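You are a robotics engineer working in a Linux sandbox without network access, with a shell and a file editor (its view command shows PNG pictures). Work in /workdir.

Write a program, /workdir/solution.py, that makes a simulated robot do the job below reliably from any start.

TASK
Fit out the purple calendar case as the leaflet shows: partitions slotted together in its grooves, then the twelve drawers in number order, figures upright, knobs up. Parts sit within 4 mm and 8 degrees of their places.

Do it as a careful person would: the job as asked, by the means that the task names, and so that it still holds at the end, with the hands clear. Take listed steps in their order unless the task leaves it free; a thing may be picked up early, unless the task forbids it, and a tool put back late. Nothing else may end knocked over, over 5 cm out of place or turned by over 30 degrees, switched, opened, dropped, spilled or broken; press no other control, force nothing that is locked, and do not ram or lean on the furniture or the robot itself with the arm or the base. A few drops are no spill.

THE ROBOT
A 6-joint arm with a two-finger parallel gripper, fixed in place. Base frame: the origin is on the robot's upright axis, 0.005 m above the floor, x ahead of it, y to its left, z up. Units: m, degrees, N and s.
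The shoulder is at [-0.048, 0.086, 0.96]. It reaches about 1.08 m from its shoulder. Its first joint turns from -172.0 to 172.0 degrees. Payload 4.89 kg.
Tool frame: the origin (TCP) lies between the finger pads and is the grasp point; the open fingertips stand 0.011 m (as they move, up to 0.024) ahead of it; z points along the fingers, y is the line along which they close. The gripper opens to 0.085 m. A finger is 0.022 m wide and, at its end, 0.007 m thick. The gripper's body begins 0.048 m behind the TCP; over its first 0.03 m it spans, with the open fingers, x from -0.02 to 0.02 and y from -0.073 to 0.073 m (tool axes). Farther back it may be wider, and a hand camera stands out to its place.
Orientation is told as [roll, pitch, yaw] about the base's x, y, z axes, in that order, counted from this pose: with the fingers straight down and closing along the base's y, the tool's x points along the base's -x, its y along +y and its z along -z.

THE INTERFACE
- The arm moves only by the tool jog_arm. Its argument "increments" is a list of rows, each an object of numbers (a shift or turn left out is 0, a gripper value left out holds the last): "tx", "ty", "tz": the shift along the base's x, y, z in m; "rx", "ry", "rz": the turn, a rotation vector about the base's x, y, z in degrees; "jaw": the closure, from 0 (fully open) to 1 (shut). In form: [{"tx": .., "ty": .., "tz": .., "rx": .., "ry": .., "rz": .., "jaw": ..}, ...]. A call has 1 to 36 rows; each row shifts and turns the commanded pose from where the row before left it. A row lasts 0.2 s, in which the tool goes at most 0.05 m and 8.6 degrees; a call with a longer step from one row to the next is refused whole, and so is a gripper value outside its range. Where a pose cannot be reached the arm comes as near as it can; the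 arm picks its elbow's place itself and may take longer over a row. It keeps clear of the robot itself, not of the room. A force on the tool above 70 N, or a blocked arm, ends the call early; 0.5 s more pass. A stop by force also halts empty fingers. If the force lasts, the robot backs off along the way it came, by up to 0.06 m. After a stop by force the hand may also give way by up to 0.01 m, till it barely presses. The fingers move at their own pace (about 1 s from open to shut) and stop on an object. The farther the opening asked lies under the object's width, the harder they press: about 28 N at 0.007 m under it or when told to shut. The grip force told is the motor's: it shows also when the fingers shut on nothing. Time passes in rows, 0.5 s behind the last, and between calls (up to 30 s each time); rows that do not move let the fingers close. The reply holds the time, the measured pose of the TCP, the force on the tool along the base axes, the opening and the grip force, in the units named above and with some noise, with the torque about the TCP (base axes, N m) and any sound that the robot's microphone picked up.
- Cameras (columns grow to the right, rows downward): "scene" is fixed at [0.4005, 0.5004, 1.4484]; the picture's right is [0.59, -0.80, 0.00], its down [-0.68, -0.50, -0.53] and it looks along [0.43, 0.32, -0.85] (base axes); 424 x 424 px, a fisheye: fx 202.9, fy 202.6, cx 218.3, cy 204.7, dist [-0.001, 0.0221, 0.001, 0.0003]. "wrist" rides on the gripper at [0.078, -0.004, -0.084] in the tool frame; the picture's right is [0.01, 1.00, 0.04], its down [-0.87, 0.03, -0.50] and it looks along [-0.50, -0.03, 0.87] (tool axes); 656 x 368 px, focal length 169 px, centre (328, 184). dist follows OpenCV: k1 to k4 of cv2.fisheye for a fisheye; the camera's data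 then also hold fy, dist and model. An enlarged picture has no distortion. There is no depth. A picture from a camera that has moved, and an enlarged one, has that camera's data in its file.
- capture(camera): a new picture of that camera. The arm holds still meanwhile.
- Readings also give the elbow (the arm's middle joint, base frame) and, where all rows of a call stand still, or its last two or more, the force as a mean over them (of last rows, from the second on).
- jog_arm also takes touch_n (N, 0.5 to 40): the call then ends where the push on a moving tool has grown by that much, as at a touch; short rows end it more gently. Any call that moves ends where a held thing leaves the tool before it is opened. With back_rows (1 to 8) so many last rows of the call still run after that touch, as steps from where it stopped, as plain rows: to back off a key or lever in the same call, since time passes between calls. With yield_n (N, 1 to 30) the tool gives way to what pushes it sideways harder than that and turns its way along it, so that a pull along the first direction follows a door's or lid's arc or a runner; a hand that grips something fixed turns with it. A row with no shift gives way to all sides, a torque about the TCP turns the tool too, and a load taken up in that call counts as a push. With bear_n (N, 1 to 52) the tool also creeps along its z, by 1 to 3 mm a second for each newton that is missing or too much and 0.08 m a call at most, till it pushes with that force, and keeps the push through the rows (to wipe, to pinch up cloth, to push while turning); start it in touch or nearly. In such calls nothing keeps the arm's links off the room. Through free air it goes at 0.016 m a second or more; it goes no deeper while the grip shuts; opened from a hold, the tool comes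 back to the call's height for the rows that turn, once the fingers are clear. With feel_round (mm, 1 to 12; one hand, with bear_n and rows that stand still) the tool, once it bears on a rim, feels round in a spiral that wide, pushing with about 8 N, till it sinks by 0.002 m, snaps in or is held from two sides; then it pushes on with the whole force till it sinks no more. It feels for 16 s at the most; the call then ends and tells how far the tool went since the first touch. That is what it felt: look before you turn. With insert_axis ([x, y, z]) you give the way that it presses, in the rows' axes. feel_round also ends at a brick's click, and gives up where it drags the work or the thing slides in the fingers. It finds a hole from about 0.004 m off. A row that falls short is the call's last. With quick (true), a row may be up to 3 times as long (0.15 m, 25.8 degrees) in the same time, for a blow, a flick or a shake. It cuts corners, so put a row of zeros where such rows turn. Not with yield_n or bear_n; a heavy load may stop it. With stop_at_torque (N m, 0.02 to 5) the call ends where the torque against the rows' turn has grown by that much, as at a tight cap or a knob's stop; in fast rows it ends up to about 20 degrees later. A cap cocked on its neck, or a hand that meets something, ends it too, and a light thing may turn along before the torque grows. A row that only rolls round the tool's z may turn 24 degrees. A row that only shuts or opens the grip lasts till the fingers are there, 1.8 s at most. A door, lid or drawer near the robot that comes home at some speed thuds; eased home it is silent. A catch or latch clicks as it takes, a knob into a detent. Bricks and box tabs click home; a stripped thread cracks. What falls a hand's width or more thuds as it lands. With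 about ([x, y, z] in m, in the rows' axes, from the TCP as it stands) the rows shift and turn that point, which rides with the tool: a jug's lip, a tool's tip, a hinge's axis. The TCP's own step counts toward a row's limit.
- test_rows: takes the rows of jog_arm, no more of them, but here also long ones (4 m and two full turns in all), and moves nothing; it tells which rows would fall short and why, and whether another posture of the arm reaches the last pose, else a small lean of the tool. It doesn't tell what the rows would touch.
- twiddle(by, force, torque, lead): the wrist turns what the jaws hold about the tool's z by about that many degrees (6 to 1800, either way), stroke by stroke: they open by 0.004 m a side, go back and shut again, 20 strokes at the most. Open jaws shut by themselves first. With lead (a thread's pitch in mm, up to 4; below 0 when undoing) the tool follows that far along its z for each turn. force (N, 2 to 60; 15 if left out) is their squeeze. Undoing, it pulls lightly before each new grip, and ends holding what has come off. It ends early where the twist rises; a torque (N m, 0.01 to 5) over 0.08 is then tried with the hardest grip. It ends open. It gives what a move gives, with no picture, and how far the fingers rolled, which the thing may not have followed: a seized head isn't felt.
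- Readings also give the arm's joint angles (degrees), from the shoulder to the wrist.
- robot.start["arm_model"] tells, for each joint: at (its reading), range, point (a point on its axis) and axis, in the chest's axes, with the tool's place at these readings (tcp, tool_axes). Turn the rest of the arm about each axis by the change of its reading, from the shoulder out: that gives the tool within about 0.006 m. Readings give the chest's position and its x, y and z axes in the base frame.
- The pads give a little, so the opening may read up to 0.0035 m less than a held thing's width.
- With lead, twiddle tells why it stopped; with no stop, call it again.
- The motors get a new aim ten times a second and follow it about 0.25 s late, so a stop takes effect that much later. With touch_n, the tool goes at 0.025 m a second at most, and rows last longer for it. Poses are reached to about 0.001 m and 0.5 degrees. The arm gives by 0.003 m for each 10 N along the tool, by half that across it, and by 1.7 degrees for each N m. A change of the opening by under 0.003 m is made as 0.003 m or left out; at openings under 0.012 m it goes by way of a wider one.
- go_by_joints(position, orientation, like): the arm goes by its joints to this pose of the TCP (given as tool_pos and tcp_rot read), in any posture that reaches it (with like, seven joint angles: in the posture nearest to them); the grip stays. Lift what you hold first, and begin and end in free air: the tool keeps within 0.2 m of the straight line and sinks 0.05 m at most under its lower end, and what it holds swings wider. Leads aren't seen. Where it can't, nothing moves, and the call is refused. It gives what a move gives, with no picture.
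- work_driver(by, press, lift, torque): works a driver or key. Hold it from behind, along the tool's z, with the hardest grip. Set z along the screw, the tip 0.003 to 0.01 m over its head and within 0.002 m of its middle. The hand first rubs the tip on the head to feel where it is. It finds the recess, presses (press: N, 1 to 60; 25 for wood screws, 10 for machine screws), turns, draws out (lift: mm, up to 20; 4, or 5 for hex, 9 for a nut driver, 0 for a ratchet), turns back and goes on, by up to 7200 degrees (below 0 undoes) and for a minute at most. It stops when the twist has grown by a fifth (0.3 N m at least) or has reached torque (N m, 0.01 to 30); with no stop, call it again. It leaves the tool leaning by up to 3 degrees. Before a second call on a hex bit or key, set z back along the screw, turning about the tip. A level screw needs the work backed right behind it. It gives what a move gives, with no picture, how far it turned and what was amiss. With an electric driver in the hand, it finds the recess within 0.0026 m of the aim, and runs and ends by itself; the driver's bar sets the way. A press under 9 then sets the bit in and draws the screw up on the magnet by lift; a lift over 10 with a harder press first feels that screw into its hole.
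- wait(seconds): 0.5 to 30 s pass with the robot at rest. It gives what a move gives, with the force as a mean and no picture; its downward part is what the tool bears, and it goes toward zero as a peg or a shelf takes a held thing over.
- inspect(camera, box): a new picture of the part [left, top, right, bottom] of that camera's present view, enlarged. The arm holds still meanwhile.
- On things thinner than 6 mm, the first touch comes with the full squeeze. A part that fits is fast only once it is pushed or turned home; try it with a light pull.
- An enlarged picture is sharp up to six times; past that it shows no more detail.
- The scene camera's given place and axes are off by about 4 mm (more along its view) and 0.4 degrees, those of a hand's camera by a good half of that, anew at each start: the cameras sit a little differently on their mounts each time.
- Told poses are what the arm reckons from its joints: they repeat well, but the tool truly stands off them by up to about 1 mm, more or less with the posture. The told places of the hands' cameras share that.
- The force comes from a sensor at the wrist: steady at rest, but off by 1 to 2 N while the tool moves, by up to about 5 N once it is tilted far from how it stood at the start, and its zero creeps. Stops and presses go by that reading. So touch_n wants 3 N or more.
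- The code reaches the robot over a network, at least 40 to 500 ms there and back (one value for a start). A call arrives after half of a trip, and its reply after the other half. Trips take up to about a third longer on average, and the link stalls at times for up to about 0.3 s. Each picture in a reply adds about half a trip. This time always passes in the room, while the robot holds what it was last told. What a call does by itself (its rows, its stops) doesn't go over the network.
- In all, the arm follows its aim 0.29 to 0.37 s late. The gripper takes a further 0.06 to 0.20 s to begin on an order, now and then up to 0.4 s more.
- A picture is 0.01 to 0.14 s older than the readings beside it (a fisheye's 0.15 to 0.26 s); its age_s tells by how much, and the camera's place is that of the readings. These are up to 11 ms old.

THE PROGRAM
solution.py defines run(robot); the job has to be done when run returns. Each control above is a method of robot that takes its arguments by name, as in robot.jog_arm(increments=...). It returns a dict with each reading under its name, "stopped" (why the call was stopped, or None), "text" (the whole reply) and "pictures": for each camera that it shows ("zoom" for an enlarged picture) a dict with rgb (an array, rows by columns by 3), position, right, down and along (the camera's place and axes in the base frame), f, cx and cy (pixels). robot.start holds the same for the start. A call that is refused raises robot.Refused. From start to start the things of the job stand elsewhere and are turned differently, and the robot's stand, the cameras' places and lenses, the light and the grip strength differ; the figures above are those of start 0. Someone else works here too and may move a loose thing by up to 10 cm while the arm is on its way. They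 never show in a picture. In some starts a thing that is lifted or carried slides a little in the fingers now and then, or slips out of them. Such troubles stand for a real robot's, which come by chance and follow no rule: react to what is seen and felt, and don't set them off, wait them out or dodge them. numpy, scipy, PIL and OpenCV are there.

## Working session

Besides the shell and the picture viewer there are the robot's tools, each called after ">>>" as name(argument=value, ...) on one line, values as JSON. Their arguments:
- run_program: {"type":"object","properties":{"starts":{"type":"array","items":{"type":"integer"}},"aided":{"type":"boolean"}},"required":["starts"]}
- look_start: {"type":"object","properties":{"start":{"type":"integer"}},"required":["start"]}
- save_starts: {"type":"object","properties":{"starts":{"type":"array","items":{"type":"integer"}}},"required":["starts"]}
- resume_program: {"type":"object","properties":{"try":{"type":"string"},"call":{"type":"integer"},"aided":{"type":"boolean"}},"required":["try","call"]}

Start 0 reads:
clock: 0.0
tool_pos: [0.3033, 0.5191, 0.9876]
tcp_rot: [0.0, 0.0, 0.1]
contact_force: [0.0, 0.0, 0.0]
moment: [0.0, 0.0, 0.0]
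finger_gap: 0.0851
gripper_force: 0.1
joint angles: [51.3, 12.7, 0.0, 99.1, 111.7, 90.0, 51.3]
elbow: [0.1129, 0.0769, 1.375]
chest position: [-0.0002, -0.0001, 0.9601]
chest axes: [[1.0, 0.0004, 0.0], [-0.0004, 1.0, 0.0], [0.0, 0.0, 1.0]]
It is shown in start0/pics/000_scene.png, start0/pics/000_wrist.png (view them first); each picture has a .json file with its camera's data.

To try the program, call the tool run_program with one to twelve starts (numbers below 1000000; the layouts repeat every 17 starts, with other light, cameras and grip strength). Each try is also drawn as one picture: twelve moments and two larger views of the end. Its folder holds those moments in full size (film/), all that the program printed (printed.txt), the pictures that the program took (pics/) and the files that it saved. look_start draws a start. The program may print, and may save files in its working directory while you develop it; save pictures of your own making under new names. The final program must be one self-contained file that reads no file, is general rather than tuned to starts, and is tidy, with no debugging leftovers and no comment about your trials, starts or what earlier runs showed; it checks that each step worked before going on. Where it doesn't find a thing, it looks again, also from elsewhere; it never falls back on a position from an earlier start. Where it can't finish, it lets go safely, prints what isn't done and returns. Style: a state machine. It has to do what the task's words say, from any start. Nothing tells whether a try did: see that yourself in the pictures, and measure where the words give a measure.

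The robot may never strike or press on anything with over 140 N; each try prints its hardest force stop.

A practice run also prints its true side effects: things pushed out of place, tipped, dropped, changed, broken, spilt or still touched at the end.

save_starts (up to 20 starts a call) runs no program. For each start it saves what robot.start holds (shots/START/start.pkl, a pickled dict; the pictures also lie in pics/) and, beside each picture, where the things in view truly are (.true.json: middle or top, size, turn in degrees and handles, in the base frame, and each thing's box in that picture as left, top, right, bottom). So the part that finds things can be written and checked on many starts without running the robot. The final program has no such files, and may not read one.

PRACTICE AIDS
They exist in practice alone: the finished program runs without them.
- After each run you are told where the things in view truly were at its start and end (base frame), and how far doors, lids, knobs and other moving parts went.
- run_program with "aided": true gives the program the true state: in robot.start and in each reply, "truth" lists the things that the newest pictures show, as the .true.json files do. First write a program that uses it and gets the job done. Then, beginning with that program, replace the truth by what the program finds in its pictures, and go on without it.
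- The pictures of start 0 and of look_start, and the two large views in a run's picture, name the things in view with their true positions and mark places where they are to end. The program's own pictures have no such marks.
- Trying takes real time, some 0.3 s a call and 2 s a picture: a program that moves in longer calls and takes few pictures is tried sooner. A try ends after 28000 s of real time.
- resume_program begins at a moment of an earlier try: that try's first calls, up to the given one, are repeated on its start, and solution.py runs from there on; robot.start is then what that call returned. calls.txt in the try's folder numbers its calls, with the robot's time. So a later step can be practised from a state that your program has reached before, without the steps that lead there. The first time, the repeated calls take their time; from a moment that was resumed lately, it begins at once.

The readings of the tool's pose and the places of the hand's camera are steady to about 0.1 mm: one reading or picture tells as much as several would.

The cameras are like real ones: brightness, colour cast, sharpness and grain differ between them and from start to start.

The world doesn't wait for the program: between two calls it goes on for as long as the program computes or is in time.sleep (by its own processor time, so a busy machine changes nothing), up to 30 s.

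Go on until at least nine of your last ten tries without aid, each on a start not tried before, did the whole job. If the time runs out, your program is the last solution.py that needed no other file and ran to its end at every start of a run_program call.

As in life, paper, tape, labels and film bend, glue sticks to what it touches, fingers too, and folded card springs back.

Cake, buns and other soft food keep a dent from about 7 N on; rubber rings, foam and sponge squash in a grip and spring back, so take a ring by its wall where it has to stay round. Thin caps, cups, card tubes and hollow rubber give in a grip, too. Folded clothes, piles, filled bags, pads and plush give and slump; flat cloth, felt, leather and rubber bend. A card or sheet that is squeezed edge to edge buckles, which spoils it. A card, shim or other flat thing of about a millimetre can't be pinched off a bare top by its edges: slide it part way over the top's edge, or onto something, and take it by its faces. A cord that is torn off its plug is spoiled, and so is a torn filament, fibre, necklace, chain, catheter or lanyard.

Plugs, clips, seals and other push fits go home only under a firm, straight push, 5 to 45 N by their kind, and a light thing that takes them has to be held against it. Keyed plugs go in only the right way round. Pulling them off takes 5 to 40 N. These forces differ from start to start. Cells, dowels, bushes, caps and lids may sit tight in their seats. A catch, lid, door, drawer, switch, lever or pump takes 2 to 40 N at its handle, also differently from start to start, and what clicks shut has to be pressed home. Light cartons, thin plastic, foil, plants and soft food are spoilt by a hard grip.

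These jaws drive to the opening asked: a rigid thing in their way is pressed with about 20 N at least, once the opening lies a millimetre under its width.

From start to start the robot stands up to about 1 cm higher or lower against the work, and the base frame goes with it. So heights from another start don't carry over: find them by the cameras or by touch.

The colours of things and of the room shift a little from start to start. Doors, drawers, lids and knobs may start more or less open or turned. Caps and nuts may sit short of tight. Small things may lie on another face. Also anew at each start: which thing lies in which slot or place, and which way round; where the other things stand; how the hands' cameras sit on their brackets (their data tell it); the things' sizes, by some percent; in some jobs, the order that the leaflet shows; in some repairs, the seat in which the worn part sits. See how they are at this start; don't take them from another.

```bash
cd /workdir && ls -laR . | head -50 && cat start0/pics/*.json; nproc; free -g
```

```text
.:
total 16
drwxr-xr-x  4 agent agent 4096 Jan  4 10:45 .
drwxr-xr-x 22 root  root  4096 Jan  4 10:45 ..
drwxr-xr-x  2 agent agent 4096 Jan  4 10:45 pics
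drwxr-xr-x  3 agent agent 4096 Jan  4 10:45 start0

./pics:
total 8
drwxr-xr-x 2 agent agent 4096 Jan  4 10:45 .
drwxr-xr-x 4 agent agent 4096 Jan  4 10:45 ..

./start0:
total 12
drwxr-xr-x 3 agent agent 4096 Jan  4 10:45 .
drwxr-xr-x 4 agent agent 4096 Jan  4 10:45 ..
drwxr-xr-x 2 agent agent 4096 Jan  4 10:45 pics

./start0/pics:
total 620
drwxr-xr-x 2 agent agent   4096 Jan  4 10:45 .
drwxr-xr-x 3 agent agent   4096 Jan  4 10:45 ..
-rw-r--r-- 1 agent agent    272 Jan  1  1970 000_scene.json
-rw-r--r-- 1 agent agent 275002 Jan  1  1970 000_scene.png
-rw-r--r-- 1 agent agent    198 Jan  1  1970 000_wrist.json
-rw-r--r-- 1 agent agent 339859 Jan  1  1970 000_wrist.png
{"position": [0.4005, 0.5004, 1.4484], "right": [0.5935, -0.8048, 0.0], "down": [-0.6806, -0.5019, -0.5337], "along": [0.4296, 0.3168, -0.8456], "f": 202.9, "cx": 218.3, "cy": 204.7, "fy": 202.6, "dist": [-0.001, 0.0221, 0.001, 0.0003], "model": "fisheye", "age_s": 0.175}{"position": [0.2254, 0.5153, 1.071], "right": [-0.0147, 0.9988, -0.047], "down": [0.8661, 0.0362, 0.4986], "along": [0.4996, -0.0334, -0.8656], "f": 168.8, "cx": 328.0, "cy": 184.0, "age_s": 0.109}2
               total        used        free      shared  buff/cache   available
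Mem:               3           0           3           0           0           3
Swap:              0           0           0
```

View /workdir/start0/pics/000_scene.png

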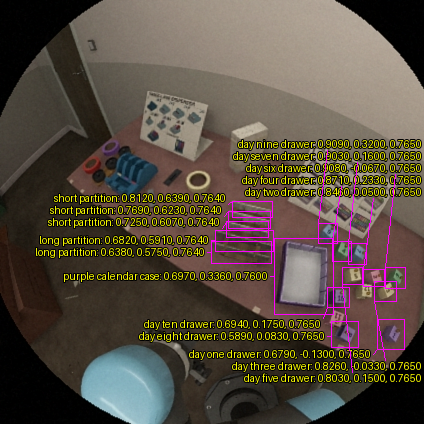

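View /workdir/start0/pics/000_wrist.png

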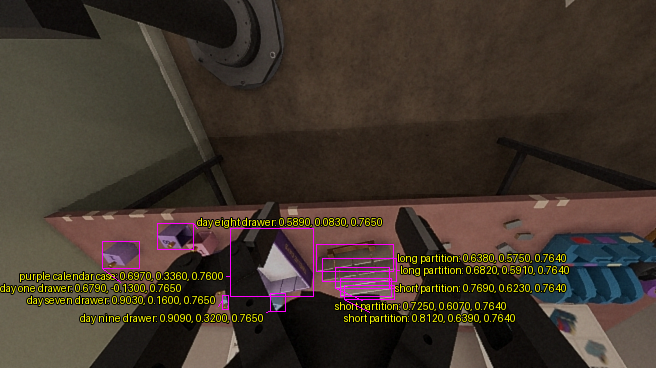

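>>> save_starts(starts=[0,1,2,3,4,5,6,7,8,9,10,11,12,13,14,15,16])

```text
shots/0: start.pkl, pics/000_scene.true.json, pics/000_wrist.true.json
shots/1: start.pkl, pics/000_scene.true.json, pics/000_wrist.true.json
shots/2: start.pkl, pics/000_scene.true.json, pics/000_wrist.true.json
shots/3: start.pkl, pics/000_scene.true.json, pics/000_wrist.true.json
shots/4: start.pkl, pics/000_scene.true.json, pics/000_wrist.true.json
shots/5: start.pkl, pics/000_scene.true.json, pics/000_wrist.true.json
shots/6: start.pkl, pics/000_scene.true.json, pics/000_wrist.true.json
shots/7: start.pkl, pics/000_scene.true.json, pics/000_wrist.true.json
shots/8: start.pkl, pics/000_scene.true.json, pics/000_wrist.true.json
shots/9: start.pkl, pics/000_scene.true.json, pics/000_wrist.true.json
shots/10: start.pkl, pics/000_scene.true.json, pics/000_wrist.true.json
shots/11: start.pkl, pics/000_scene.true.json, pics/000_wrist.true.json
shots/12: start.pkl, pics/000_scene.true.json, pics/000_wrist.true.json
shots/13: start.pkl, pics/000_scene.true.json, pics/000_wrist.true.json
shots/14: start.pkl, pics/000_scene.true.json, pics/000_wrist.true.json
shots/15: start.pkl, pics/000_scene.true.json, pics/000_wrist.true.json
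shots/16: start.pkl, pics/000_scene.true.json, pics/000_wrist.true.json
```

>>> look_start(start=0)

```text
clock: 0.0
tool_pos: [0.3033, 0.5191, 0.9876]
tcp_rot: [0.0, 0.0, 0.1]
contact_force: [0.0, 0.0, 0.0]
moment: [0.0, 0.0, 0.0]
finger_gap: 0.0851
gripper_force: 0.1
joint angles: [51.3, 12.7, 0.0, 99.1, 111.7, 90.0, 51.3]
elbow: [0.1129, 0.0769, 1.375]
chest position: [-0.0002, -0.0001, 0.9601]
chest axes: [[1.0, 0.0004, 0.0], [-0.0004, 1.0, 0.0], [0.0, 0.0, 1.0]]
pictures: runs/002_start0/pics/000_scene.png, runs/002_start0/pics/000_wrist.png
```

```bash
cd /workdir && python3 -c "
import pickle,json
d=pickle.load(open('shots/0/start.pkl','rb'))
for k,v in d.items():
    if k=='pictures':
        for c,p in v.items():
            print(c,{a:(b if a!='rgb' else b.shape) for a,b in p.items()})
    else: print(k,repr(v))
"; cat shots/0/pics/000_scene.true.json; ls -R runs shots/0; python3 -V; pip list 2>/dev/null
```

```text
stopped None
text 'clock: 0.0\ntool_pos: [0.3033, 0.5191, 0.9876]\ntcp_rot: [0.0, 0.0, 0.1]\ncontact_force: [0.0, 0.0, 0.0]\nmoment: [0.0, 0.0, 0.0]\nfinger_gap: 0.0851\ngripper_force: 0.1\njoint angles: [51.3, 12.7, 0.0, 99.1, 111.7, 90.0, 51.3]\nelbow: [0.1129, 0.0769, 1.375]\nchest position: [-0.0002, -0.0001, 0.9601]\nchest axes: [[1.0, 0.0004, 0.0], [-0.0004, 1.0, 0.0], [0.0, 0.0, 1.0]]'
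clock 0.0
tool_pos [0.3033, 0.5191, 0.9876]
tcp_rot [0.0, 0.0, 0.1]
contact_force [0.0, 0.0, 0.0]
moment [0.0, 0.0, 0.0]
finger_gap 0.0851
gripper_force 0.1
joint angles [51.3, 12.7, 0.0, 99.1, 111.7, 90.0, 51.3]
elbow [0.1129, 0.0769, 1.375]
chest position [-0.0002, -0.0001, 0.9601]
chest axes [[1.0, 0.0004, 0.0], [-0.0004, 1.0, 0.0], [0.0, 0.0, 1.0]]
scene {'position': array([0.4005, 0.5004, 1.4484]), 'right': array([ 0.5935, -0.8048,  0.    ]), 'down': array([-0.6806, -0.5019, -0.5337]), 'along': array([ 0.4296,  0.3168, -0.8456]), 'f': 202.9, 'cx': 218.3, 'cy': 204.7, 'fy': 202.6, 'dist': array([-0.001 ,  0.0221,  0.001 ,  0.0003]), 'model': 'fisheye', 'age_s': 0.175, 'rgb': (424, 424, 3)}
wrist {'position': array([0.2254, 0.5153, 1.071 ]), 'right': array([-0.0147,  0.9988, -0.047 ]), 'down': array([0.8661, 0.0362, 0.4986]), 'along': array([ 0.4996, -0.0334, -0.8656]), 'f': 168.8, 'cx': 328.0, 'cy': 184.0, 'age_s': 0.109, 'rgb': (368, 656, 3)}
arm_model {'at': [51.34, 12.67, 0.0, 99.06, 111.71, 89.97, 51.26], 'range': [[-170.0, 170.0], [-95.0, 112.0], [0.0, 0.0], [2.0, 164.0], [-66.0, 273.0], [-170.0, 170.0], [-175.0, 175.0]], 'point': [[0.06, 0.0, 0.0], [-0.0478, 0.0862, 0.0], [-0.0478, 0.0862, 0.0], [0.1128, 0.0772, 0.4146], [0.3402, 0.3615, 0.2695], [0.2411, 0.4409, 0.2695], [0.3035, 0.519, 0.1695]], 'axis': [[0.0, 0.0, 1.0], [-0.7809, 0.6246, 0.0], [0.0, 0.0, 0.0], [-0.7809, 0.6246, 0.0], [0.7809, -0.6246, 0.0], [-0.6246, -0.7809, 0.0004], [-0.0007, 0.0001, -1.0]], 'slides': [False, False, False, False, False, False, False], 'tcp': [0.3034, 0.519, 0.0275], 'tool_axes': [[-1.0, -0.0015, 0.0007], [-0.0015, 1.0, 0.0001], [-0.0007, 0.0001, -1.0]]}
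{"time_s": 0.0, "things": [{"name": "purple calendar case", "centre": [0.697, 0.336, 0.76], "size": [0.221, 0.169, 0.049], "yaw": -157.0, "tilt": 0, "foot_top_z": [0.735, 0.785], "box": [274, 238, 333, 314]}, {"name": "long partition", "centre": [0.638, 0.575, 0.764], "size": [0.212, 0.003, 0.045], "yaw": -70.0, "tilt": 0, "foot_top_z": [0.741, 0.786], "box": [211, 241, 271, 263]}, {"name": "long partition", "centre": [0.682, 0.591, 0.764], "size": [0.212, 0.003, 0.045], "yaw": -70.0, "tilt": 0, "foot_top_z": [0.741, 0.786], "box": [215, 230, 273, 251]}, {"name": "short partition", "centre": [0.725, 0.607, 0.764], "size": [0.159, 0.003, 0.045], "yaw": 110.0, "tilt": 0, "foot_top_z": [0.741, 0.786], "box": [226, 221, 268, 237]}, {"name": "short partition", "centre": [0.769, 0.623, 0.764], "size": [0.159, 0.003, 0.045], "yaw": 110.0, "tilt": 0, "foot_top_z": [0.741, 0.786], "box": [228, 211, 270, 228]}, {"name": "short partition", "centre": [0.812, 0.639, 0.764], "size": [0.159, 0.003, 0.045], "yaw": 110.0, "tilt": 0, "foot_top_z": [0.741, 0.786], "box": [232, 201, 272, 217]}, {"name": "day one drawer", "centre": [0.679, -0.13, 0.765], "size": [0.047, 0.047, 0.06], "yaw": -102.0, "tilt": 0, "foot_top_z": [0.735, 0.795], "box": [377, 319, 404, 349]}, {"name": "day two drawer", "centre": [0.846, 0.05, 0.765], "size": [0.047, 0.047, 0.06], "yaw": -139.0, "tilt": 0, "foot_top_z": [0.735, 0.795], "box": [363, 269, 384, 286]}, {"name": "day three drawer", "centre": [0.826, -0.033, 0.765], "size": [0.047, 0.047, 0.06], "yaw": -128.0, "tilt": 0, "foot_top_z": [0.735, 0.795], "box": [374, 281, 396, 301]}, {"name": "day four drawer", "centre": [0.871, 0.233, 0.765], "size": [0.047, 0.047, 0.06], "yaw": -90.0, "tilt": 0, "foot_top_z": [0.735, 0.795], "box": [332, 241, 351, 261]}, {"name":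 "day five drawer", "centre": [0.803, 0.15, 0.765], "size": [0.047, 0.047, 0.06], "yaw": -54.0, "tilt": 0, "foot_top_z": [0.735, 0.795], "box": [342, 267, 362, 284]}, {"name": "day six drawer", "centre": [0.908, -0.067, 0.765], "size": [0.047, 0.047, 0.06], "yaw": 170.0, "tilt": 0, "foot_top_z": [0.735, 0.795], "box": [385, 267, 405, 288]}, {"name": "day seven drawer", "centre": [0.903, 0.16, 0.765], "size": [0.047, 0.047, 0.06], "yaw": 178.0, "tilt": 0, "foot_top_z": [0.735, 0.795], "box": [348, 243, 366, 264]}, {"name": "day eight drawer", "centre": [0.589, 0.083, 0.765], "size": [0.047, 0.047, 0.06], "yaw": -1.0, "tilt": 0, "foot_top_z": [0.735, 0.795], "box": [331, 321, 358, 347]}, {"name": "day nine drawer", "centre": [0.909, 0.32, 0.765], "size": [0.047, 0.047, 0.06], "yaw": -104.0, "tilt": 0, "foot_top_z": [0.735, 0.795], "box": [318, 223, 337, 243]}, {"name": "day ten drawer", "centre": [0.694, 0.175, 0.765], "size": [0.047, 0.047, 0.06], "yaw": -64.0, "tilt": 0, "foot_top_z": [0.735, 0.795], "box": [327, 287, 349, 307]}]}runs:
002_start0

runs/002_start0:
pics

runs/002_start0/pics:
000_scene.json
000_scene.png
000_wrist.json
000_wrist.png

shots/0:
pics
start.pkl

shots/0/pics:
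000_scene.json
000_scene.png
000_scene.true.json
000_wrist.json
000_wrist.png
000_wrist.true.json
Python 3.13.15
```

```bash
cd /workdir && python3 -c "
import pickle,json
import numpy as np, cv2, scipy, PIL
print(cv2.__version__, scipy.__version__, np.__version__, PIL.__version__)
ims=[]
for s in range(17):
    d=pickle.load(open(f'shots/{s}/start.pkl','rb'))
    print('---',s,d['tool_pos'],d['tcp_rot'],d['chest position'],d['pictures']['scene']['position'],d['pictures']['scene']['along'], d['pictures']['wrist']['f'], d['pictures']['wrist']['rgb'].shape)
    seen=set()
    for c in ['scene','wrist']:
        t=json.load(open(f'shots/{s}/pics/000_{c}.true.json'))
        for th in t['things']:
            k=(th['name'],tuple(th['centre']))
            if k in seen: continue
            seen.add(k)
            print('  ',c[0],th['name'],th['centre'],th['size'],th['yaw'],th['tilt'],th['foot_top_z'], {k:v for k,v in th.items() if k not in ('name','centre','size','yaw','tilt','foot_top_z','box')} or '')
    ims.append(d['pictures']['scene']['rgb'])
ims.append(ims[0]*0)
for j in range(2):
    im=np.vstack([np.hstack(ims[j*9+i*3:j*9+i*3+3]) for i in range(3)])
    cv2.imwrite(f'pics/all{j}.png',im[...,::-1])
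" > /tmp/o.txt; head -120 /tmp/o.txt; grep -e '---' -e case /tmp/o.txt
```

```text
4.12.0 1.16.1 2.3.5 12.3.0
--- 0 [0.3033, 0.5191, 0.9876] [0.0, 0.0, 0.1] [-0.0002, -0.0001, 0.9601] [0.4005 0.5004 1.4484] [ 0.4296  0.3168 -0.8456] 168.8 (368, 656, 3)
   s purple calendar case [0.697, 0.336, 0.76] [0.221, 0.169, 0.049] -157.0 0 [0.735, 0.785] 
   s long partition [0.638, 0.575, 0.764] [0.212, 0.003, 0.045] -70.0 0 [0.741, 0.786] 
   s long partition [0.682, 0.591, 0.764] [0.212, 0.003, 0.045] -70.0 0 [0.741, 0.786] 
   s short partition [0.725, 0.607, 0.764] [0.159, 0.003, 0.045] 110.0 0 [0.741, 0.786] 
   s short partition [0.769, 0.623, 0.764] [0.159, 0.003, 0.045] 110.0 0 [0.741, 0.786] 
   s short partition [0.812, 0.639, 0.764] [0.159, 0.003, 0.045] 110.0 0 [0.741, 0.786] 
   s day one drawer [0.679, -0.13, 0.765] [0.047, 0.047, 0.06] -102.0 0 [0.735, 0.795] 
   s day two drawer [0.846, 0.05, 0.765] [0.047, 0.047, 0.06] -139.0 0 [0.735, 0.795] 
   s day three drawer [0.826, -0.033, 0.765] [0.047, 0.047, 0.06] -128.0 0 [0.735, 0.795] 
   s day four drawer [0.871, 0.233, 0.765] [0.047, 0.047, 0.06] -90.0 0 [0.735, 0.795] 
   s day five drawer [0.803, 0.15, 0.765] [0.047, 0.047, 0.06] -54.0 0 [0.735, 0.795] 
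   s day six drawer [0.908, -0.067, 0.765] [0.047, 0.047, 0.06] 170.0 0 [0.735, 0.795] 
   s day seven drawer [0.903, 0.16, 0.765] [0.047, 0.047, 0.06] 178.0 0 [0.735, 0.795] 
   s day eight drawer [0.589, 0.083, 0.765] [0.047, 0.047, 0.06] -1.0 0 [0.735, 0.795] 
   s day nine drawer [0.909, 0.32, 0.765] [0.047, 0.047, 0.06] -104.0 0 [0.735, 0.795] 
   s day ten drawer [0.694, 0.175, 0.765] [0.047, 0.047, 0.06] -64.0 0 [0.735, 0.795] 
--- 1 [0.2459, 0.3699, 1.0428] [0.0, 0.0, 0.1] [0.0001, -0.0001, 0.9601] [0.4007 0.6493 1.46  ] [ 0.5863 -0.5679 -0.5777] 178.6 (368, 656, 3)
   s purple calendar case [0.677, 0.255, 0.771] [0.202, 0.154, 0.045] -103.0 0 [0.748, 0.794] 
   s long partition [0.677, 0.567, 0.775] [0.193, 0.003, 0.041] -102.0 0 [0.754, 0.795] 
   s long partition [0.718, 0.558, 0.775] [0.193, 0.003, 0.041] -102.0 0 [0.754, 0.795] 
   s short partition [0.76, 0.55, 0.775] [0.145, 0.003, 0.041] 78.0 0 [0.754, 0.795] 
   s short partition [0.801, 0.541, 0.775] [0.145, 0.003, 0.041] 78.0 0 [0.754, 0.795] 
   s short partition [0.842, 0.533, 0.775] [0.145, 0.003, 0.041] 78.0 0 [0.754, 0.795] 
   s day one drawer [0.832, 0.354, 0.776] [0.043, 0.043, 0.054] 163.0 0 [0.748, 0.803] 
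   s day two drawer [0.559, 0.064, 0.776] [0.043, 0.043, 0.054] 78.0 0 [0.748, 0.803] 
   s day three drawer [0.549, -0.12, 0.776] [0.043, 0.043, 0.054] 15.0 0 [0.748, 0.803] 
   s day four drawer [0.557, -0.022, 0.776] [0.043, 0.043, 0.054] -149.0 0 [0.748, 0.803] 
   s day five drawer [0.793, -0.081, 0.776] [0.043, 0.043, 0.054] 157.0 0 [0.748, 0.803] 
   s day six drawer [0.686, 0.013, 0.776] [0.043, 0.043, 0.054] -71.0 0 [0.748, 0.803] 
   s day seven drawer [0.799, 0.036, 0.776] [0.043, 0.043, 0.054] 120.0 0 [0.748, 0.803] 
   s day eight drawer [0.812, 0.171, 0.776] [0.043, 0.043, 0.054] 120.0 0 [0.748, 0.803] 
   s day nine drawer [0.534, 0.401, 0.776] [0.043, 0.043, 0.054] -169.0 0 [0.748, 0.803] 
   s day ten drawer [0.688, -0.169, 0.776] [0.043, 0.043, 0.054] -8.0 0 [0.748, 0.803] 
--- 2 [0.4738, -0.2969, 1.081] [0.0, 0.0, 0.1] [-0.0001, -0.0, 0.96] [0.4009 0.4996 1.3008] [ 0.7295 -0.3111 -0.6091] 167.0 (368, 656, 3)
   s purple calendar case [0.676, 0.22, 0.772] [0.22, 0.168, 0.049] -174.0 0 [0.747, 0.797] 
   s long partition [0.563, 0.46, 0.776] [0.21, 0.003, 0.044] -68.0 0 [0.754, 0.798] 
   s long partition [0.606, 0.477, 0.776] [0.21, 0.003, 0.044] -68.0 0 [0.754, 0.798] 
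   s short partition [0.649, 0.494, 0.776] [0.158, 0.003, 0.044] 112.0 0 [0.754, 0.798] 
   s short partition [0.691, 0.511, 0.776] [0.158, 0.003, 0.044] 112.0 0 [0.754, 0.798] 
   s short partition [0.734, 0.529, 0.776] [0.158, 0.003, 0.044] 112.0 0 [0.754, 0.798] 
   s day one drawer [0.805, -0.096, 0.777] [0.047, 0.047, 0.059] 99.0 0 [0.747, 0.807] 
   s day two drawer [0.653, -0.135, 0.777] [0.047, 0.047, 0.059] 125.0 0 [0.747, 0.807] 
   s day three drawer [0.487, -0.179, 0.777] [0.047, 0.047, 0.059] 141.0 0 [0.747, 0.807] 
   s day four drawer [0.587, 0.061, 0.777] [0.047, 0.047, 0.059] -155.0 0 [0.747, 0.807] 
   s day five drawer [0.499, 0.193, 0.777] [0.047, 0.047, 0.059] 148.0 0 [0.747, 0.807] 
   s day six drawer [0.577, -0.043, 0.777] [0.047, 0.047, 0.059] -100.0 0 [0.747, 0.807] 
   s day seven drawer [0.56, -0.198, 0.777] [0.047, 0.047, 0.059] -58.0 0 [0.747, 0.807] 
   s day eight drawer [0.497, 0.321, 0.777] [0.047, 0.047, 0.059] -81.0 0 [0.747, 0.807] 
   s day nine drawer [0.473, -0.067, 0.777] [0.047, 0.047, 0.059] -146.0 0 [0.747, 0.807] 
   s day ten drawer [0.474, 0.066, 0.777] [0.047, 0.047, 0.059] -76.0 0 [0.747, 0.807] 
--- 3 [0.3531, 0.3889, 1.0085] [0.0, 0.0, 0.1] [0.0, 0.0002, 0.9601] [0.4008 0.4993 1.4431] [ 0.6185 -0.5533 -0.558 ] 177.2 (368, 656, 3)
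   s purple calendar case [0.689, 0.12, 0.754] [0.211, 0.161, 0.047] -99.0 0 [0.731, 0.778] 
   s long partition [0.58, 0.491, 0.758] [0.202, 0.003, 0.043] -121.0 0 [0.737, 0.779] 
   s long partition [0.618, 0.468, 0.758] [0.202, 0.003, 0.043] -121.0 0 [0.737, 0.779] 
   s short partition [0.655, 0.445, 0.758] [0.152, 0.003, 0.043] 59.0 0 [0.737, 0.779] 
   s short partition [0.693, 0.422, 0.758] [0.152, 0.003, 0.043] 59.0 0 [0.737, 0.779] 
   s short partition [0.745, 0.377, 0.752] [0.152, 0.003, 0.043] 60.0 0 [0.731, 0.773] 
   s day one drawer [0.502, -0.196, 0.759] [0.045, 0.045, 0.057] -137.0 0 [0.731, 0.788] 
   s day two drawer [0.698, -0.04, 0.759] [0.045, 0.045, 0.057] -53.0 0 [0.731, 0.788] 
   s day three drawer [0.738, -0.119, 0.759] [0.045, 0.045, 0.057] -74.0 0 [0.731, 0.788] 
   s day four drawer [0.688, -0.325, 0.759] [0.045, 0.045, 0.057] -134.0 0 [0.731, 0.788] 
   s day five drawer [0.835, -0.263, 0.759] [0.045, 0.045, 0.057] 75.0 0 [0.731, 0.788] 
   s day six drawer [0.752, -0.263, 0.759] [0.045, 0.045, 0.057] -3.0 0 [0.731, 0.788] 
   s day seven drawer [0.831, 0.202, 0.759] [0.045, 0.045, 0.057] 112.0 0 [0.731, 0.788] 
   s day eight drawer [0.984, -0.126, 0.759] [0.045, 0.045, 0.057] -177.0 0 [0.731, 0.788] 
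   s day nine drawer [0.529, 0.209, 0.759] [0.045, 0.045, 0.057] -72.0 0 [0.731, 0.788] 
   s day ten drawer [0.553, -0.027, 0.759] [0.045, 0.045, 0.057] 145.0 0 [0.731, 0.788] 
--- 4 [0.3988, 0.3242, 1.0406] [0.1, 0.0, -0.1] [0.0002, 0.0001, 0.96] [0.0511 0.4995 1.2987] [ 0.8883 -0.4582 -0.0326] 209.6 (368, 656, 3)
   s purple calendar case [0.749, 0.146, 0.769] [0.206, 0.157, 0.046] -175.0 0 [0.746, 0.792] 
   s long partition [0.54, 0.367, 0.773] [0.197, 0.003, 0.042] -93.0 0 [0.752, 0.793] 
   s long partition [0.583, 0.365, 0.773] [0.197, 0.003, 0.042] -93.0 0 [0.752, 0.793] 
   s short partition [0.626, 0.363, 0.773] [0.148, 0.003, 0.042] 87.0 0 [0.752, 0.793] 
   s short partition [0.669, 0.362, 0.773] [0.148, 0.003, 0.042] 87.0 0 [0.752, 0.793] 
   s short partition [0.712, 0.36, 0.773] [0.148, 0.003, 0.042] 87.0 0 [0.752, 0.793] 
   s day one drawer [0.818, -0.164, 0.774] [0.044, 0.044, 0.056] -2.0 0 [0.746, 0.802] 
   s day two drawer [0.587, 0.034, 0.774] [0.044, 0.044, 0.056] 160.0 0 [0.746, 0.802] 
   s day three drawer [0.577, -0.185, 0.774] [0.044, 0.044, 0.056] 112.0 0 [0.746, 0.802] 
   s day four drawer [0.495, -0.367, 0.774] [0.044, 0.044, 0.056] 62.0 0 [0.746, 0.802] 
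   s day five drawer [0.648, -0.19, 0.774] [0.044, 0.044, 0.056] -101.0 0 [0.746, 0.802] 
   s day six drawer [0.783, 0.0, 0.774] [0.044, 0.044, 0.056] -107.0 0 [0.746, 0.802] 
   s day seven drawer [0.485, -0.228, 0.774] [0.044, 0.044, 0.056] -153.0 0 [0.746, 0.802] 
   s day eight drawer [0.496, 0.072, 0.774] [0.044, 0.044, 0.056] 171.0 0 [0.746, 0.802] 
   s day nine drawer [0.658, 0.002, 0.774] [0.044, 0.044, 0.056] 113.0 0 [0.746, 0.802] 
   s day ten drawer [0.652, -0.083, 0.774] [0.044, 0.044, 0.056] 155.0 0 [0.746, 0.802] 
--- 5 [0.5118, 0.1025, 1.059] [0.0, 0.0, 0.0] [0.0, 0.0, 0.96] [0.4002 0.4996 1.4437] [ 0.1972 -0.2705 -0.9423] 203.7 (368, 656, 3)
   s purple calendar case [0.721, 0.321, 0.755] [0.219, 0.167, 0.049] -89.0 0 [0.731, 0.78] 
   s long partition [0.582, 0.597, 0.759] [0.209, 0.003, 0.044] -105.0 0 [0.737, 0.781] 
   s long partition [0.626, 0.585, 0.759] [0.209, 0.003, 0.044] -105.0 0 [0.737, 0.781] 
   s short partition [0.671, 0.573, 0.759] [0.157, 0.003, 0.044] 75.0 0 [0.737, 0.781] 
   s short partition [0.715, 0.562, 0.759] [0.157, 0.003, 0.044] 75.0 0 [0.737, 0.781] 
   s short partition [0.759, 0.55, 0.759] [0.157, 0.003, 0.044] 75.0 0 [0.737, 0.781] 
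   s day one drawer [0.562, 0.141, 0.76] [0.047, 0.047, 0.059] -27.0 0 [0.731, 0.79] 
   s day two drawer [0.911, 0.354, 0.76] [0.047, 0.047, 0.059] 16.0 0 [0.731, 0.79] 
   s day three drawer [0.593, 0.224, 0.76] [0.047, 0.047, 0.059] 104.0 0 [0.731, 0.79] 
   s day four drawer [1.023, 0.034, 0.76] [0.047, 0.047, 0.059] -54.0 0 [0.731, 0.79] 
   s day five drawer [0.732, -0.03, 0.76] [0.047, 0.047, 0.059] -35.0 0 [0.731, 0.79] 
   s day six drawer [0.946, -0.12, 0.76] [0.047, 0.047, 0.059] -11.0 0 [0.731, 0.79] 
   s day seven drawer [0.782, 0.141, 0.76] [0.047, 0.047, 0.059] -134.0 0 [0.731, 0.79] 
   s day eight drawer [0.66, 0.091, 0.76] [0.047, 0.047, 0.059] 103.0 0 [0.731, 0.79] 
   s day nine drawer [0.802, -0.147, 0.76] [0.047, 0.047, 0.059] 73.0 0 [0.731, 0.79] 
   s day ten drawer [0.895, 0.061, 0.76] [0.047, 0.047, 0.059] -152.0 0 [0.731, 0.79] 
--- 6 [0.2681, 0.3538, 1.0988] [0.0, -0.1, 0.1] [0.0001, 0.0001, 0.96] [0.2201 0.6489 1.4585] [ 0.1216 -0.8654 -0.4861] 196.2 (368, 656, 3)
   s purple calendar case [0.604, 0.265, 0.77] [0.232, 0.177, 0.052] -69.0 0 [0.744, 0.796] 
   s long partition [0.447, 0.551, 0.774] [0.222, 0.003, 0.047] -104.0 0 [0.75, 0.797] 
   s long partition [0.495, 0.539, 0.774] [0.222, 0.003, 0.047] -104.0 0 [0.75, 0.797] 
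   s short partition [0.542, 0.528, 0.774] [0.167, 0.003, 0.047] 76.0 0 [0.75, 0.797] 
   s short partition [0.589, 0.517, 0.774] [0.167, 0.003, 0.047] 76.0 0 [0.75, 0.797] 
   s short partition [0.636, 0.505, 0.774] [0.167, 0.003, 0.047] 76.0 0 [0.75, 0.797] 
   s day one drawer [0.501, -0.041, 0.775] [0.049, 0.049, 0.063] -170.0 0 [0.744, 0.806] 
   s day two drawer [0.869, -0.013, 0.775] [0.049, 0.049, 0.063] -35.0 0 [0.744, 0.806] 
   s day three drawer [0.524, -0.153, 0.775] [0.049, 0.049, 0.063] 170.0 0 [0.744, 0.806] 
   s day four drawer [0.644, -0.038, 0.775] [0.049, 0.049, 0.063] 9.0 0 [0.744, 0.806] 
   s day five drawer [0.779, 0.372, 0.775] [0.049, 0.049, 0.063] 177.0 0 [0.744, 0.806] 
   s day six drawer [0.774, -0.103, 0.775] [0.049, 0.049, 0.063] 31.0 0 [0.744, 0.806] 
   s day seven drawer [0.489, 0.1, 0.775] [0.049, 0.049, 0.063] 108.0 0 [0.744, 0.806] 
   s day eight drawer [0.663, -0.2, 0.775] [0.049, 0.049, 0.063] -131.0 0 [0.744, 0.806] 
   s day nine drawer [0.789, 0.08, 0.775] [0.049, 0.049, 0.063] 75.0 0 [0.744, 0.806] 
   s day ten drawer [0.473, 0.225, 0.775] [0.049, 0.049, 0.063] 27.0 0 [0.744, 0.806] 
--- 0 [0.3033, 0.5191, 0.9876] [0.0, 0.0, 0.1] [-0.0002, -0.0001, 0.9601] [0.4005 0.5004 1.4484] [ 0.4296  0.3168 -0.8456] 168.8 (368, 656, 3)
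   s purple calendar case [0.697, 0.336, 0.76] [0.221, 0.169, 0.049] -157.0 0 [0.735, 0.785] 
--- 1 [0.2459, 0.3699, 1.0428] [0.0, 0.0, 0.1] [0.0001, -0.0001, 0.9601] [0.4007 0.6493 1.46  ] [ 0.5863 -0.5679 -0.5777] 178.6 (368, 656, 3)
   s purple calendar case [0.677, 0.255, 0.771] [0.202, 0.154, 0.045] -103.0 0 [0.748, 0.794] 
--- 2 [0.4738, -0.2969, 1.081] [0.0, 0.0, 0.1] [-0.0001, -0.0, 0.96] [0.4009 0.4996 1.3008] [ 0.7295 -0.3111 -0.6091] 167.0 (368, 656, 3)
   s purple calendar case [0.676, 0.22, 0.772] [0.22, 0.168, 0.049] -174.0 0 [0.747, 0.797] 
--- 3 [0.3531, 0.3889, 1.0085] [0.0, 0.0, 0.1] [0.0, 0.0002, 0.9601] [0.4008 0.4993 1.4431] [ 0.6185 -0.5533 -0.558 ] 177.2 (368, 656, 3)
   s purple calendar case [0.689, 0.12, 0.754] [0.211, 0.161, 0.047] -99.0 0 [0.731, 0.778] 
--- 4 [0.3988, 0.3242, 1.0406] [0.1, 0.0, -0.1] [0.0002, 0.0001, 0.96] [0.0511 0.4995 1.2987] [ 0.8883 -0.4582 -0.0326] 209.6 (368, 656, 3)
   s purple calendar case [0.749, 0.146, 0.769] [0.206, 0.157, 0.046] -175.0 0 [0.746, 0.792] 
--- 5 [0.5118, 0.1025, 1.059] [0.0, 0.0, 0.0] [0.0, 0.0, 0.96] [0.4002 0.4996 1.4437] [ 0.1972 -0.2705 -0.9423] 203.7 (368, 656, 3)
   s purple calendar case [0.721, 0.321, 0.755] [0.219, 0.167, 0.049] -89.0 0 [0.731, 0.78] 
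--- 6 [0.2681, 0.3538, 1.0988] [0.0, -0.1, 0.1] [0.0001, 0.0001, 0.96] [0.2201 0.6489 1.4585] [ 0.1216 -0.8654 -0.4861] 196.2 (368, 656, 3)
   s purple calendar case [0.604, 0.265, 0.77] [0.232, 0.177, 0.052] -69.0 0 [0.744, 0.796] 
--- 7 [0.3867, 0.2101, 1.0882] [0.0, -0.3, -0.1] [0.0, -0.0002, 0.96] [0.4009 0.5    1.4565] [ 0.7272 -0.0224 -0.6861] 204.9 (368, 656, 3)
   s purple calendar case [0.744, 0.237, 0.768] [0.203, 0.155, 0.045] -98.0 0 [0.745, 0.79] 
--- 8 [0.5626, -0.0745, 1.0317] [0.0, 0.0, 0.0] [0.0001, 0.0001, 0.9598] [0.401  0.5001 1.445 ] [ 0.7633  0.0817 -0.6409] 176.2 (368, 656, 3)
   s purple calendar case [0.753, 0.232, 0.756] [0.206, 0.157, 0.046] -171.0 0 [0.733, 0.779] 
--- 9 [0.4862, -0.2774, 1.0521] [0.0, 0.0, 0.0] [-0.0, 0.0001, 0.9599] [0.4012 0.4996 1.2826] [ 0.9282 -0.2611 -0.265 ] 205.5 (368, 656, 3)
   s purple calendar case [0.697, 0.068, 0.753] [0.202, 0.154, 0.045] -112.0 0 [0.731, 0.776] 
--- 10 [0.5528, 0.1228, 1.0418] [0.0, 0.1, -0.1] [-0.0002, -0.0, 0.9599] [0.4003 0.5001 1.3006] [ 0.2558  0.1291 -0.9581] 200.5 (368, 656, 3)
   s purple calendar case [0.693, 0.275, 0.772] [0.209, 0.159, 0.047] 118.0 0 [0.749, 0.795] 
--- 11 [0.5338, 0.1715, 1.048] [0.0, 0.0, -0.1] [-0.0001, 0.0001, 0.9601] [0.401  0.65   1.4593] [ 0.7913  0.0073 -0.6114] 183.0 (368, 656, 3)
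   s purple calendar case [0.73, 0.296, 0.771] [0.216, 0.165, 0.048] -85.0 0 [0.746, 0.795] 
--- 12 [0.558, 0.0533, 1.0073] [0.0, 0.0, 0.0] [0.0, -0.0002, 0.96] [0.0505 0.499  1.456 ] [ 0.3772 -0.7618 -0.5266] 190.4 (368, 656, 3)
   s purple calendar case [0.695, 0.103, 0.767] [0.22, 0.168, 0.049] -104.0 0 [0.742, 0.792] 
--- 13 [0.518, 0.186, 1.0558] [0.0, 0.0, 0.0] [0.0, 0.0, 0.96] [0.4009 0.4994 1.4611] [ 0.7412 -0.4602 -0.4887] 170.9 (368, 656, 3)
   s purple calendar case [0.722, 0.314, 0.772] [0.214, 0.163, 0.048] -81.0 0 [0.748, 0.796] 
--- 14 [0.4241, -0.082, 1.0765] [-0.1, -0.1, -0.1] [0.0001, 0.0, 0.9598] [0.2207 0.5002 1.4443] [ 0.5566  0.1071 -0.8238] 187.5 (368, 656, 3)
   s purple calendar case [0.796, 0.25, 0.756] [0.205, 0.156, 0.046] -104.0 0 [0.733, 0.779] 
--- 15 [0.6281, -0.1165, 1.0309] [0.0, -0.1, 0.0] [-0.0, 0.0001, 0.96] [0.4006 0.6489 1.2972] [ 0.4307 -0.8984 -0.0864] 181.4 (368, 656, 3)
   s purple calendar case [0.682, 0.182, 0.768] [0.203, 0.155, 0.045] -87.0 0 [0.745, 0.79] 
--- 16 [0.4134, 0.3127, 1.0482] [0.0, 0.1, 0.0] [0.0, -0.0, 0.9599] [0.4001 0.6488 1.4516] [ 0.1093 -0.9396 -0.3243] 172.1 (368, 656, 3)
   s purple calendar case [0.735, 0.316, 0.763] [0.216, 0.165, 0.048] -77.0 0 [0.738, 0.787] 
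```

View /workdir/pics/all0.png

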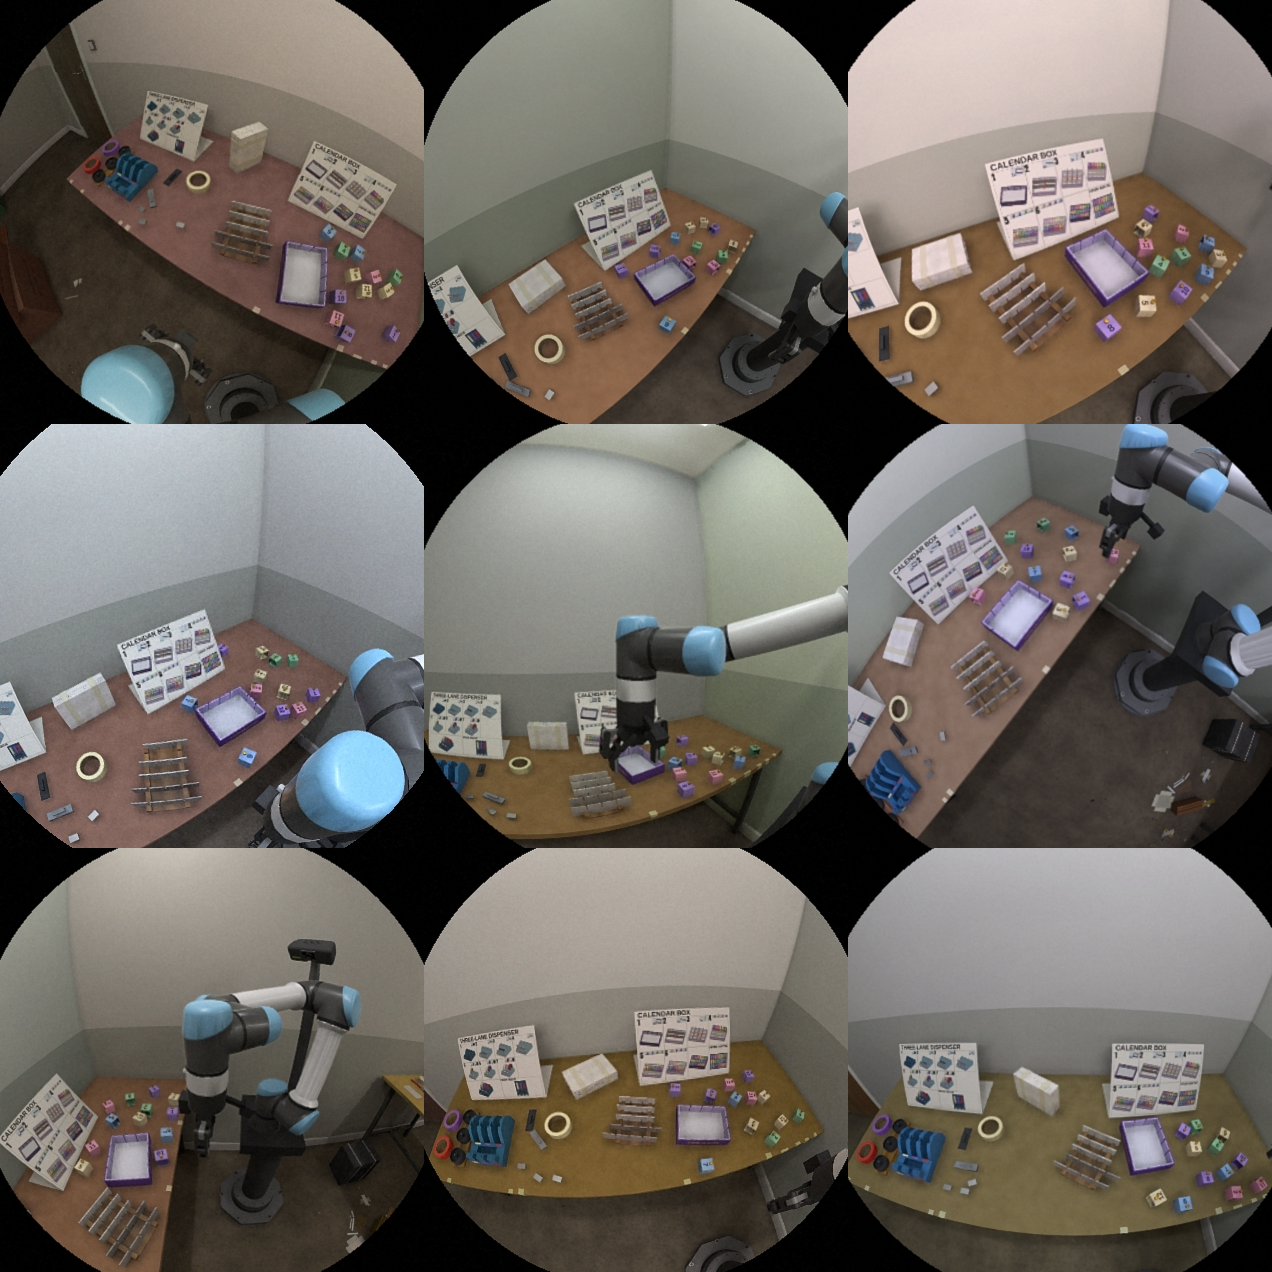

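```bash
cd /workdir && sed -n 120,400p /tmp/o.txt | grep -v "^---" | awk '{print}' | grep -v drawer | cut -c1-120; cat > solution.py <<'EOF'
import numpy as np, pickle
def run(robot):
    print(robot.start.get('truth'))
    print([m for m in dir(robot) if not m.startswith('_')])
    r=robot.inspect(camera='scene', box=[132,132,282,262])
    print(r['text']); print({k:(v if k!='rgb' else v.shape) for k,v in r['pictures']['zoom'].items()})
    r=robot.inspect(camera='scene', box=[135,145,205,215])
    print({k:(v if k!='rgb' else v.shape) for k,v in r['pictures']['zoom'].items()})
    r=robot.inspect(camera='scene', box=[200,135,270,205])
    r=robot.inspect(camera='scene', box=[150,190,220,260])
    r=robot.inspect(camera='scene', box=[210,170,280,240])
    r=robot.inspect(camera='scene', box=[215,222,305,312])
    r=robot.inspect(camera='scene', box=[130,260,230,360])
    r=robot.inspect(camera='scene', box=[285,200,385,320])
    print(r.get('truth'))
EOF
```

```text
   s purple calendar case [0.744, 0.237, 0.768] [0.203, 0.155, 0.045] -98.0 0 [0.745, 0.79] 
   s long partition [0.708, 0.518, 0.771] [0.194, 0.003, 0.041] -97.0 0 [0.751, 0.792] 
   s long partition [0.747, 0.496, 0.771] [0.194, 0.003, 0.041] -97.0 5 [0.751, 0.792] 
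   s short partition [0.791, 0.495, 0.771] [0.146, 0.003, 0.041] 83.0 0 [0.751, 0.792] 
   s short partition [0.833, 0.489, 0.771] [0.146, 0.003, 0.041] 83.0 0 [0.751, 0.792] 
   s short partition [0.875, 0.484, 0.771] [0.146, 0.003, 0.041] 83.0 0 [0.751, 0.792] 
   s purple calendar case [0.753, 0.232, 0.756] [0.206, 0.157, 0.046] -171.0 0 [0.733, 0.779] 
   s long partition [0.624, 0.47, 0.76] [0.197, 0.003, 0.042] -113.0 0 [0.739, 0.781] 
   s long partition [0.655, 0.432, 0.76] [0.197, 0.003, 0.042] -113.0 0 [0.739, 0.781] 
   s short partition [0.704, 0.436, 0.76] [0.148, 0.003, 0.042] 67.0 0 [0.739, 0.781] 
   s short partition [0.744, 0.42, 0.76] [0.148, 0.003, 0.042] 67.0 0 [0.739, 0.781] 
   s short partition [0.783, 0.403, 0.76] [0.148, 0.003, 0.042] 67.0 0 [0.739, 0.781] 
   s purple calendar case [0.697, 0.068, 0.753] [0.202, 0.154, 0.045] -112.0 0 [0.731, 0.776] 
   s long partition [0.696, 0.409, 0.757] [0.193, 0.003, 0.041] -123.0 0 [0.736, 0.777] 
   s long partition [0.732, 0.387, 0.757] [0.193, 0.003, 0.041] -123.0 0 [0.736, 0.777] 
   s short partition [0.771, 0.37, 0.757] [0.145, 0.003, 0.041] 57.0 0 [0.736, 0.777] 
   s short partition [0.807, 0.347, 0.757] [0.145, 0.003, 0.041] 57.0 0 [0.736, 0.777] 
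   s short partition [0.842, 0.324, 0.757] [0.145, 0.003, 0.041] 57.0 0 [0.736, 0.777] 
   s purple calendar case [0.693, 0.275, 0.772] [0.209, 0.159, 0.047] 118.0 0 [0.749, 0.795] 
   s long partition [0.574, 0.601, 0.776] [0.2, 0.003, 0.042] -110.0 0 [0.755, 0.797] 
   s long partition [0.616, 0.587, 0.776] [0.2, 0.003, 0.042] -110.0 0 [0.755, 0.797] 
   s short partition [0.657, 0.572, 0.776] [0.15, 0.003, 0.042] 70.0 0 [0.755, 0.797] 
   s short partition [0.698, 0.558, 0.776] [0.15, 0.003, 0.042] 70.0 0 [0.755, 0.797] 
   s short partition [0.739, 0.543, 0.776] [0.15, 0.003, 0.042] 70.0 0 [0.755, 0.797] 
   s purple calendar case [0.73, 0.296, 0.771] [0.216, 0.165, 0.048] -85.0 0 [0.746, 0.795] 
   s long partition [0.712, 0.529, 0.774] [0.207, 0.003, 0.044] -68.0 0 [0.752, 0.796] 
   s long partition [0.758, 0.541, 0.774] [0.207, 0.003, 0.044] -68.0 5 [0.752, 0.796] 
   s short partition [0.796, 0.563, 0.774] [0.155, 0.003, 0.044] 112.0 0 [0.752, 0.796] 
   s short partition [0.838, 0.581, 0.774] [0.155, 0.003, 0.044] 112.0 0 [0.752, 0.796] 
   s short partition [0.879, 0.598, 0.774] [0.155, 0.003, 0.044] 112.0 0 [0.752, 0.796] 
   s purple calendar case [0.695, 0.103, 0.767] [0.22, 0.168, 0.049] -104.0 0 [0.742, 0.792] 
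   s long partition [0.623, 0.355, 0.771] [0.21, 0.003, 0.045] -67.0 0 [0.749, 0.793] 
   s long partition [0.665, 0.373, 0.771] [0.21, 0.003, 0.045] -67.0 0 [0.749, 0.793] 
   s short partition [0.707, 0.391, 0.771] [0.158, 0.003, 0.045] -68.0 0 [0.749, 0.793] 
   s short partition [0.75, 0.409, 0.771] [0.158, 0.003, 0.045] 113.0 0 [0.749, 0.793] 
   s short partition [0.792, 0.427, 0.771] [0.158, 0.003, 0.045] 113.0 0 [0.749, 0.793] 
   s purple calendar case [0.722, 0.314, 0.772] [0.214, 0.163, 0.048] -81.0 0 [0.748, 0.796] 
   s long partition [0.596, 0.611, 0.776] [0.204, 0.003, 0.043] -89.0 0 [0.754, 0.797] 
   s long partition [0.641, 0.612, 0.776] [0.204, 0.003, 0.043] -89.0 0 [0.754, 0.797] 
   s short partition [0.686, 0.613, 0.776] [0.154, 0.003, 0.043] 91.0 0 [0.754, 0.797] 
   s short partition [0.73, 0.614, 0.776] [0.154, 0.003, 0.043] 91.0 0 [0.754, 0.797] 
   s short partition [0.775, 0.615, 0.776] [0.154, 0.003, 0.043] -89.0 0 [0.754, 0.797] 
   s purple calendar case [0.796, 0.25, 0.756] [0.205, 0.156, 0.046] -104.0 0 [0.733, 0.779] 
   s long partition [0.682, 0.526, 0.759] [0.196, 0.003, 0.041] -95.0 0 [0.739, 0.78] 
   s long partition [0.724, 0.522, 0.759] [0.196, 0.003, 0.041] -95.0 0 [0.739, 0.78] 
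   s short partition [0.767, 0.518, 0.759] [0.147, 0.003, 0.041] 85.0 0 [0.739, 0.78] 
   s short partition [0.81, 0.515, 0.759] [0.147, 0.003, 0.041] 85.0 0 [0.739, 0.78] 
   s short partition [0.852, 0.511, 0.759] [0.147, 0.003, 0.041] 85.0 0 [0.739, 0.78] 
   s purple calendar case [0.682, 0.182, 0.768] [0.203, 0.155, 0.045] -87.0 0 [0.745, 0.79] 
   s long partition [0.599, 0.452, 0.771] [0.194, 0.003, 0.041] -107.0 0 [0.751, 0.792] 
   s long partition [0.639, 0.439, 0.771] [0.194, 0.003, 0.041] -107.0 0 [0.751, 0.792] 
   s short partition [0.678, 0.421, 0.771] [0.146, 0.003, 0.041] 73.0 0 [0.751, 0.792] 
   s short partition [0.719, 0.408, 0.771] [0.146, 0.003, 0.041] 73.0 0 [0.751, 0.792] 
   s short partition [0.76, 0.396, 0.771] [0.146, 0.003, 0.041] 73.0 0 [0.751, 0.792] 
   s purple calendar case [0.735, 0.316, 0.763] [0.216, 0.165, 0.048] -77.0 0 [0.738, 0.787] 
   s long partition [0.695, 0.599, 0.766] [0.207, 0.003, 0.044] -88.0 0 [0.744, 0.788] 
   s long partition [0.74, 0.601, 0.766] [0.207, 0.003, 0.044] -88.0 0 [0.744, 0.788] 
   s short partition [0.785, 0.603, 0.766] [0.155, 0.003, 0.044] 92.0 0 [0.744, 0.788] 
   s short partition [0.831, 0.604, 0.766] [0.155, 0.003, 0.044] 92.0 0 [0.744, 0.788] 
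   s short partition [0.876, 0.606, 0.766] [0.155, 0.003, 0.044] 92.0 0 [0.744, 0.788] 
```

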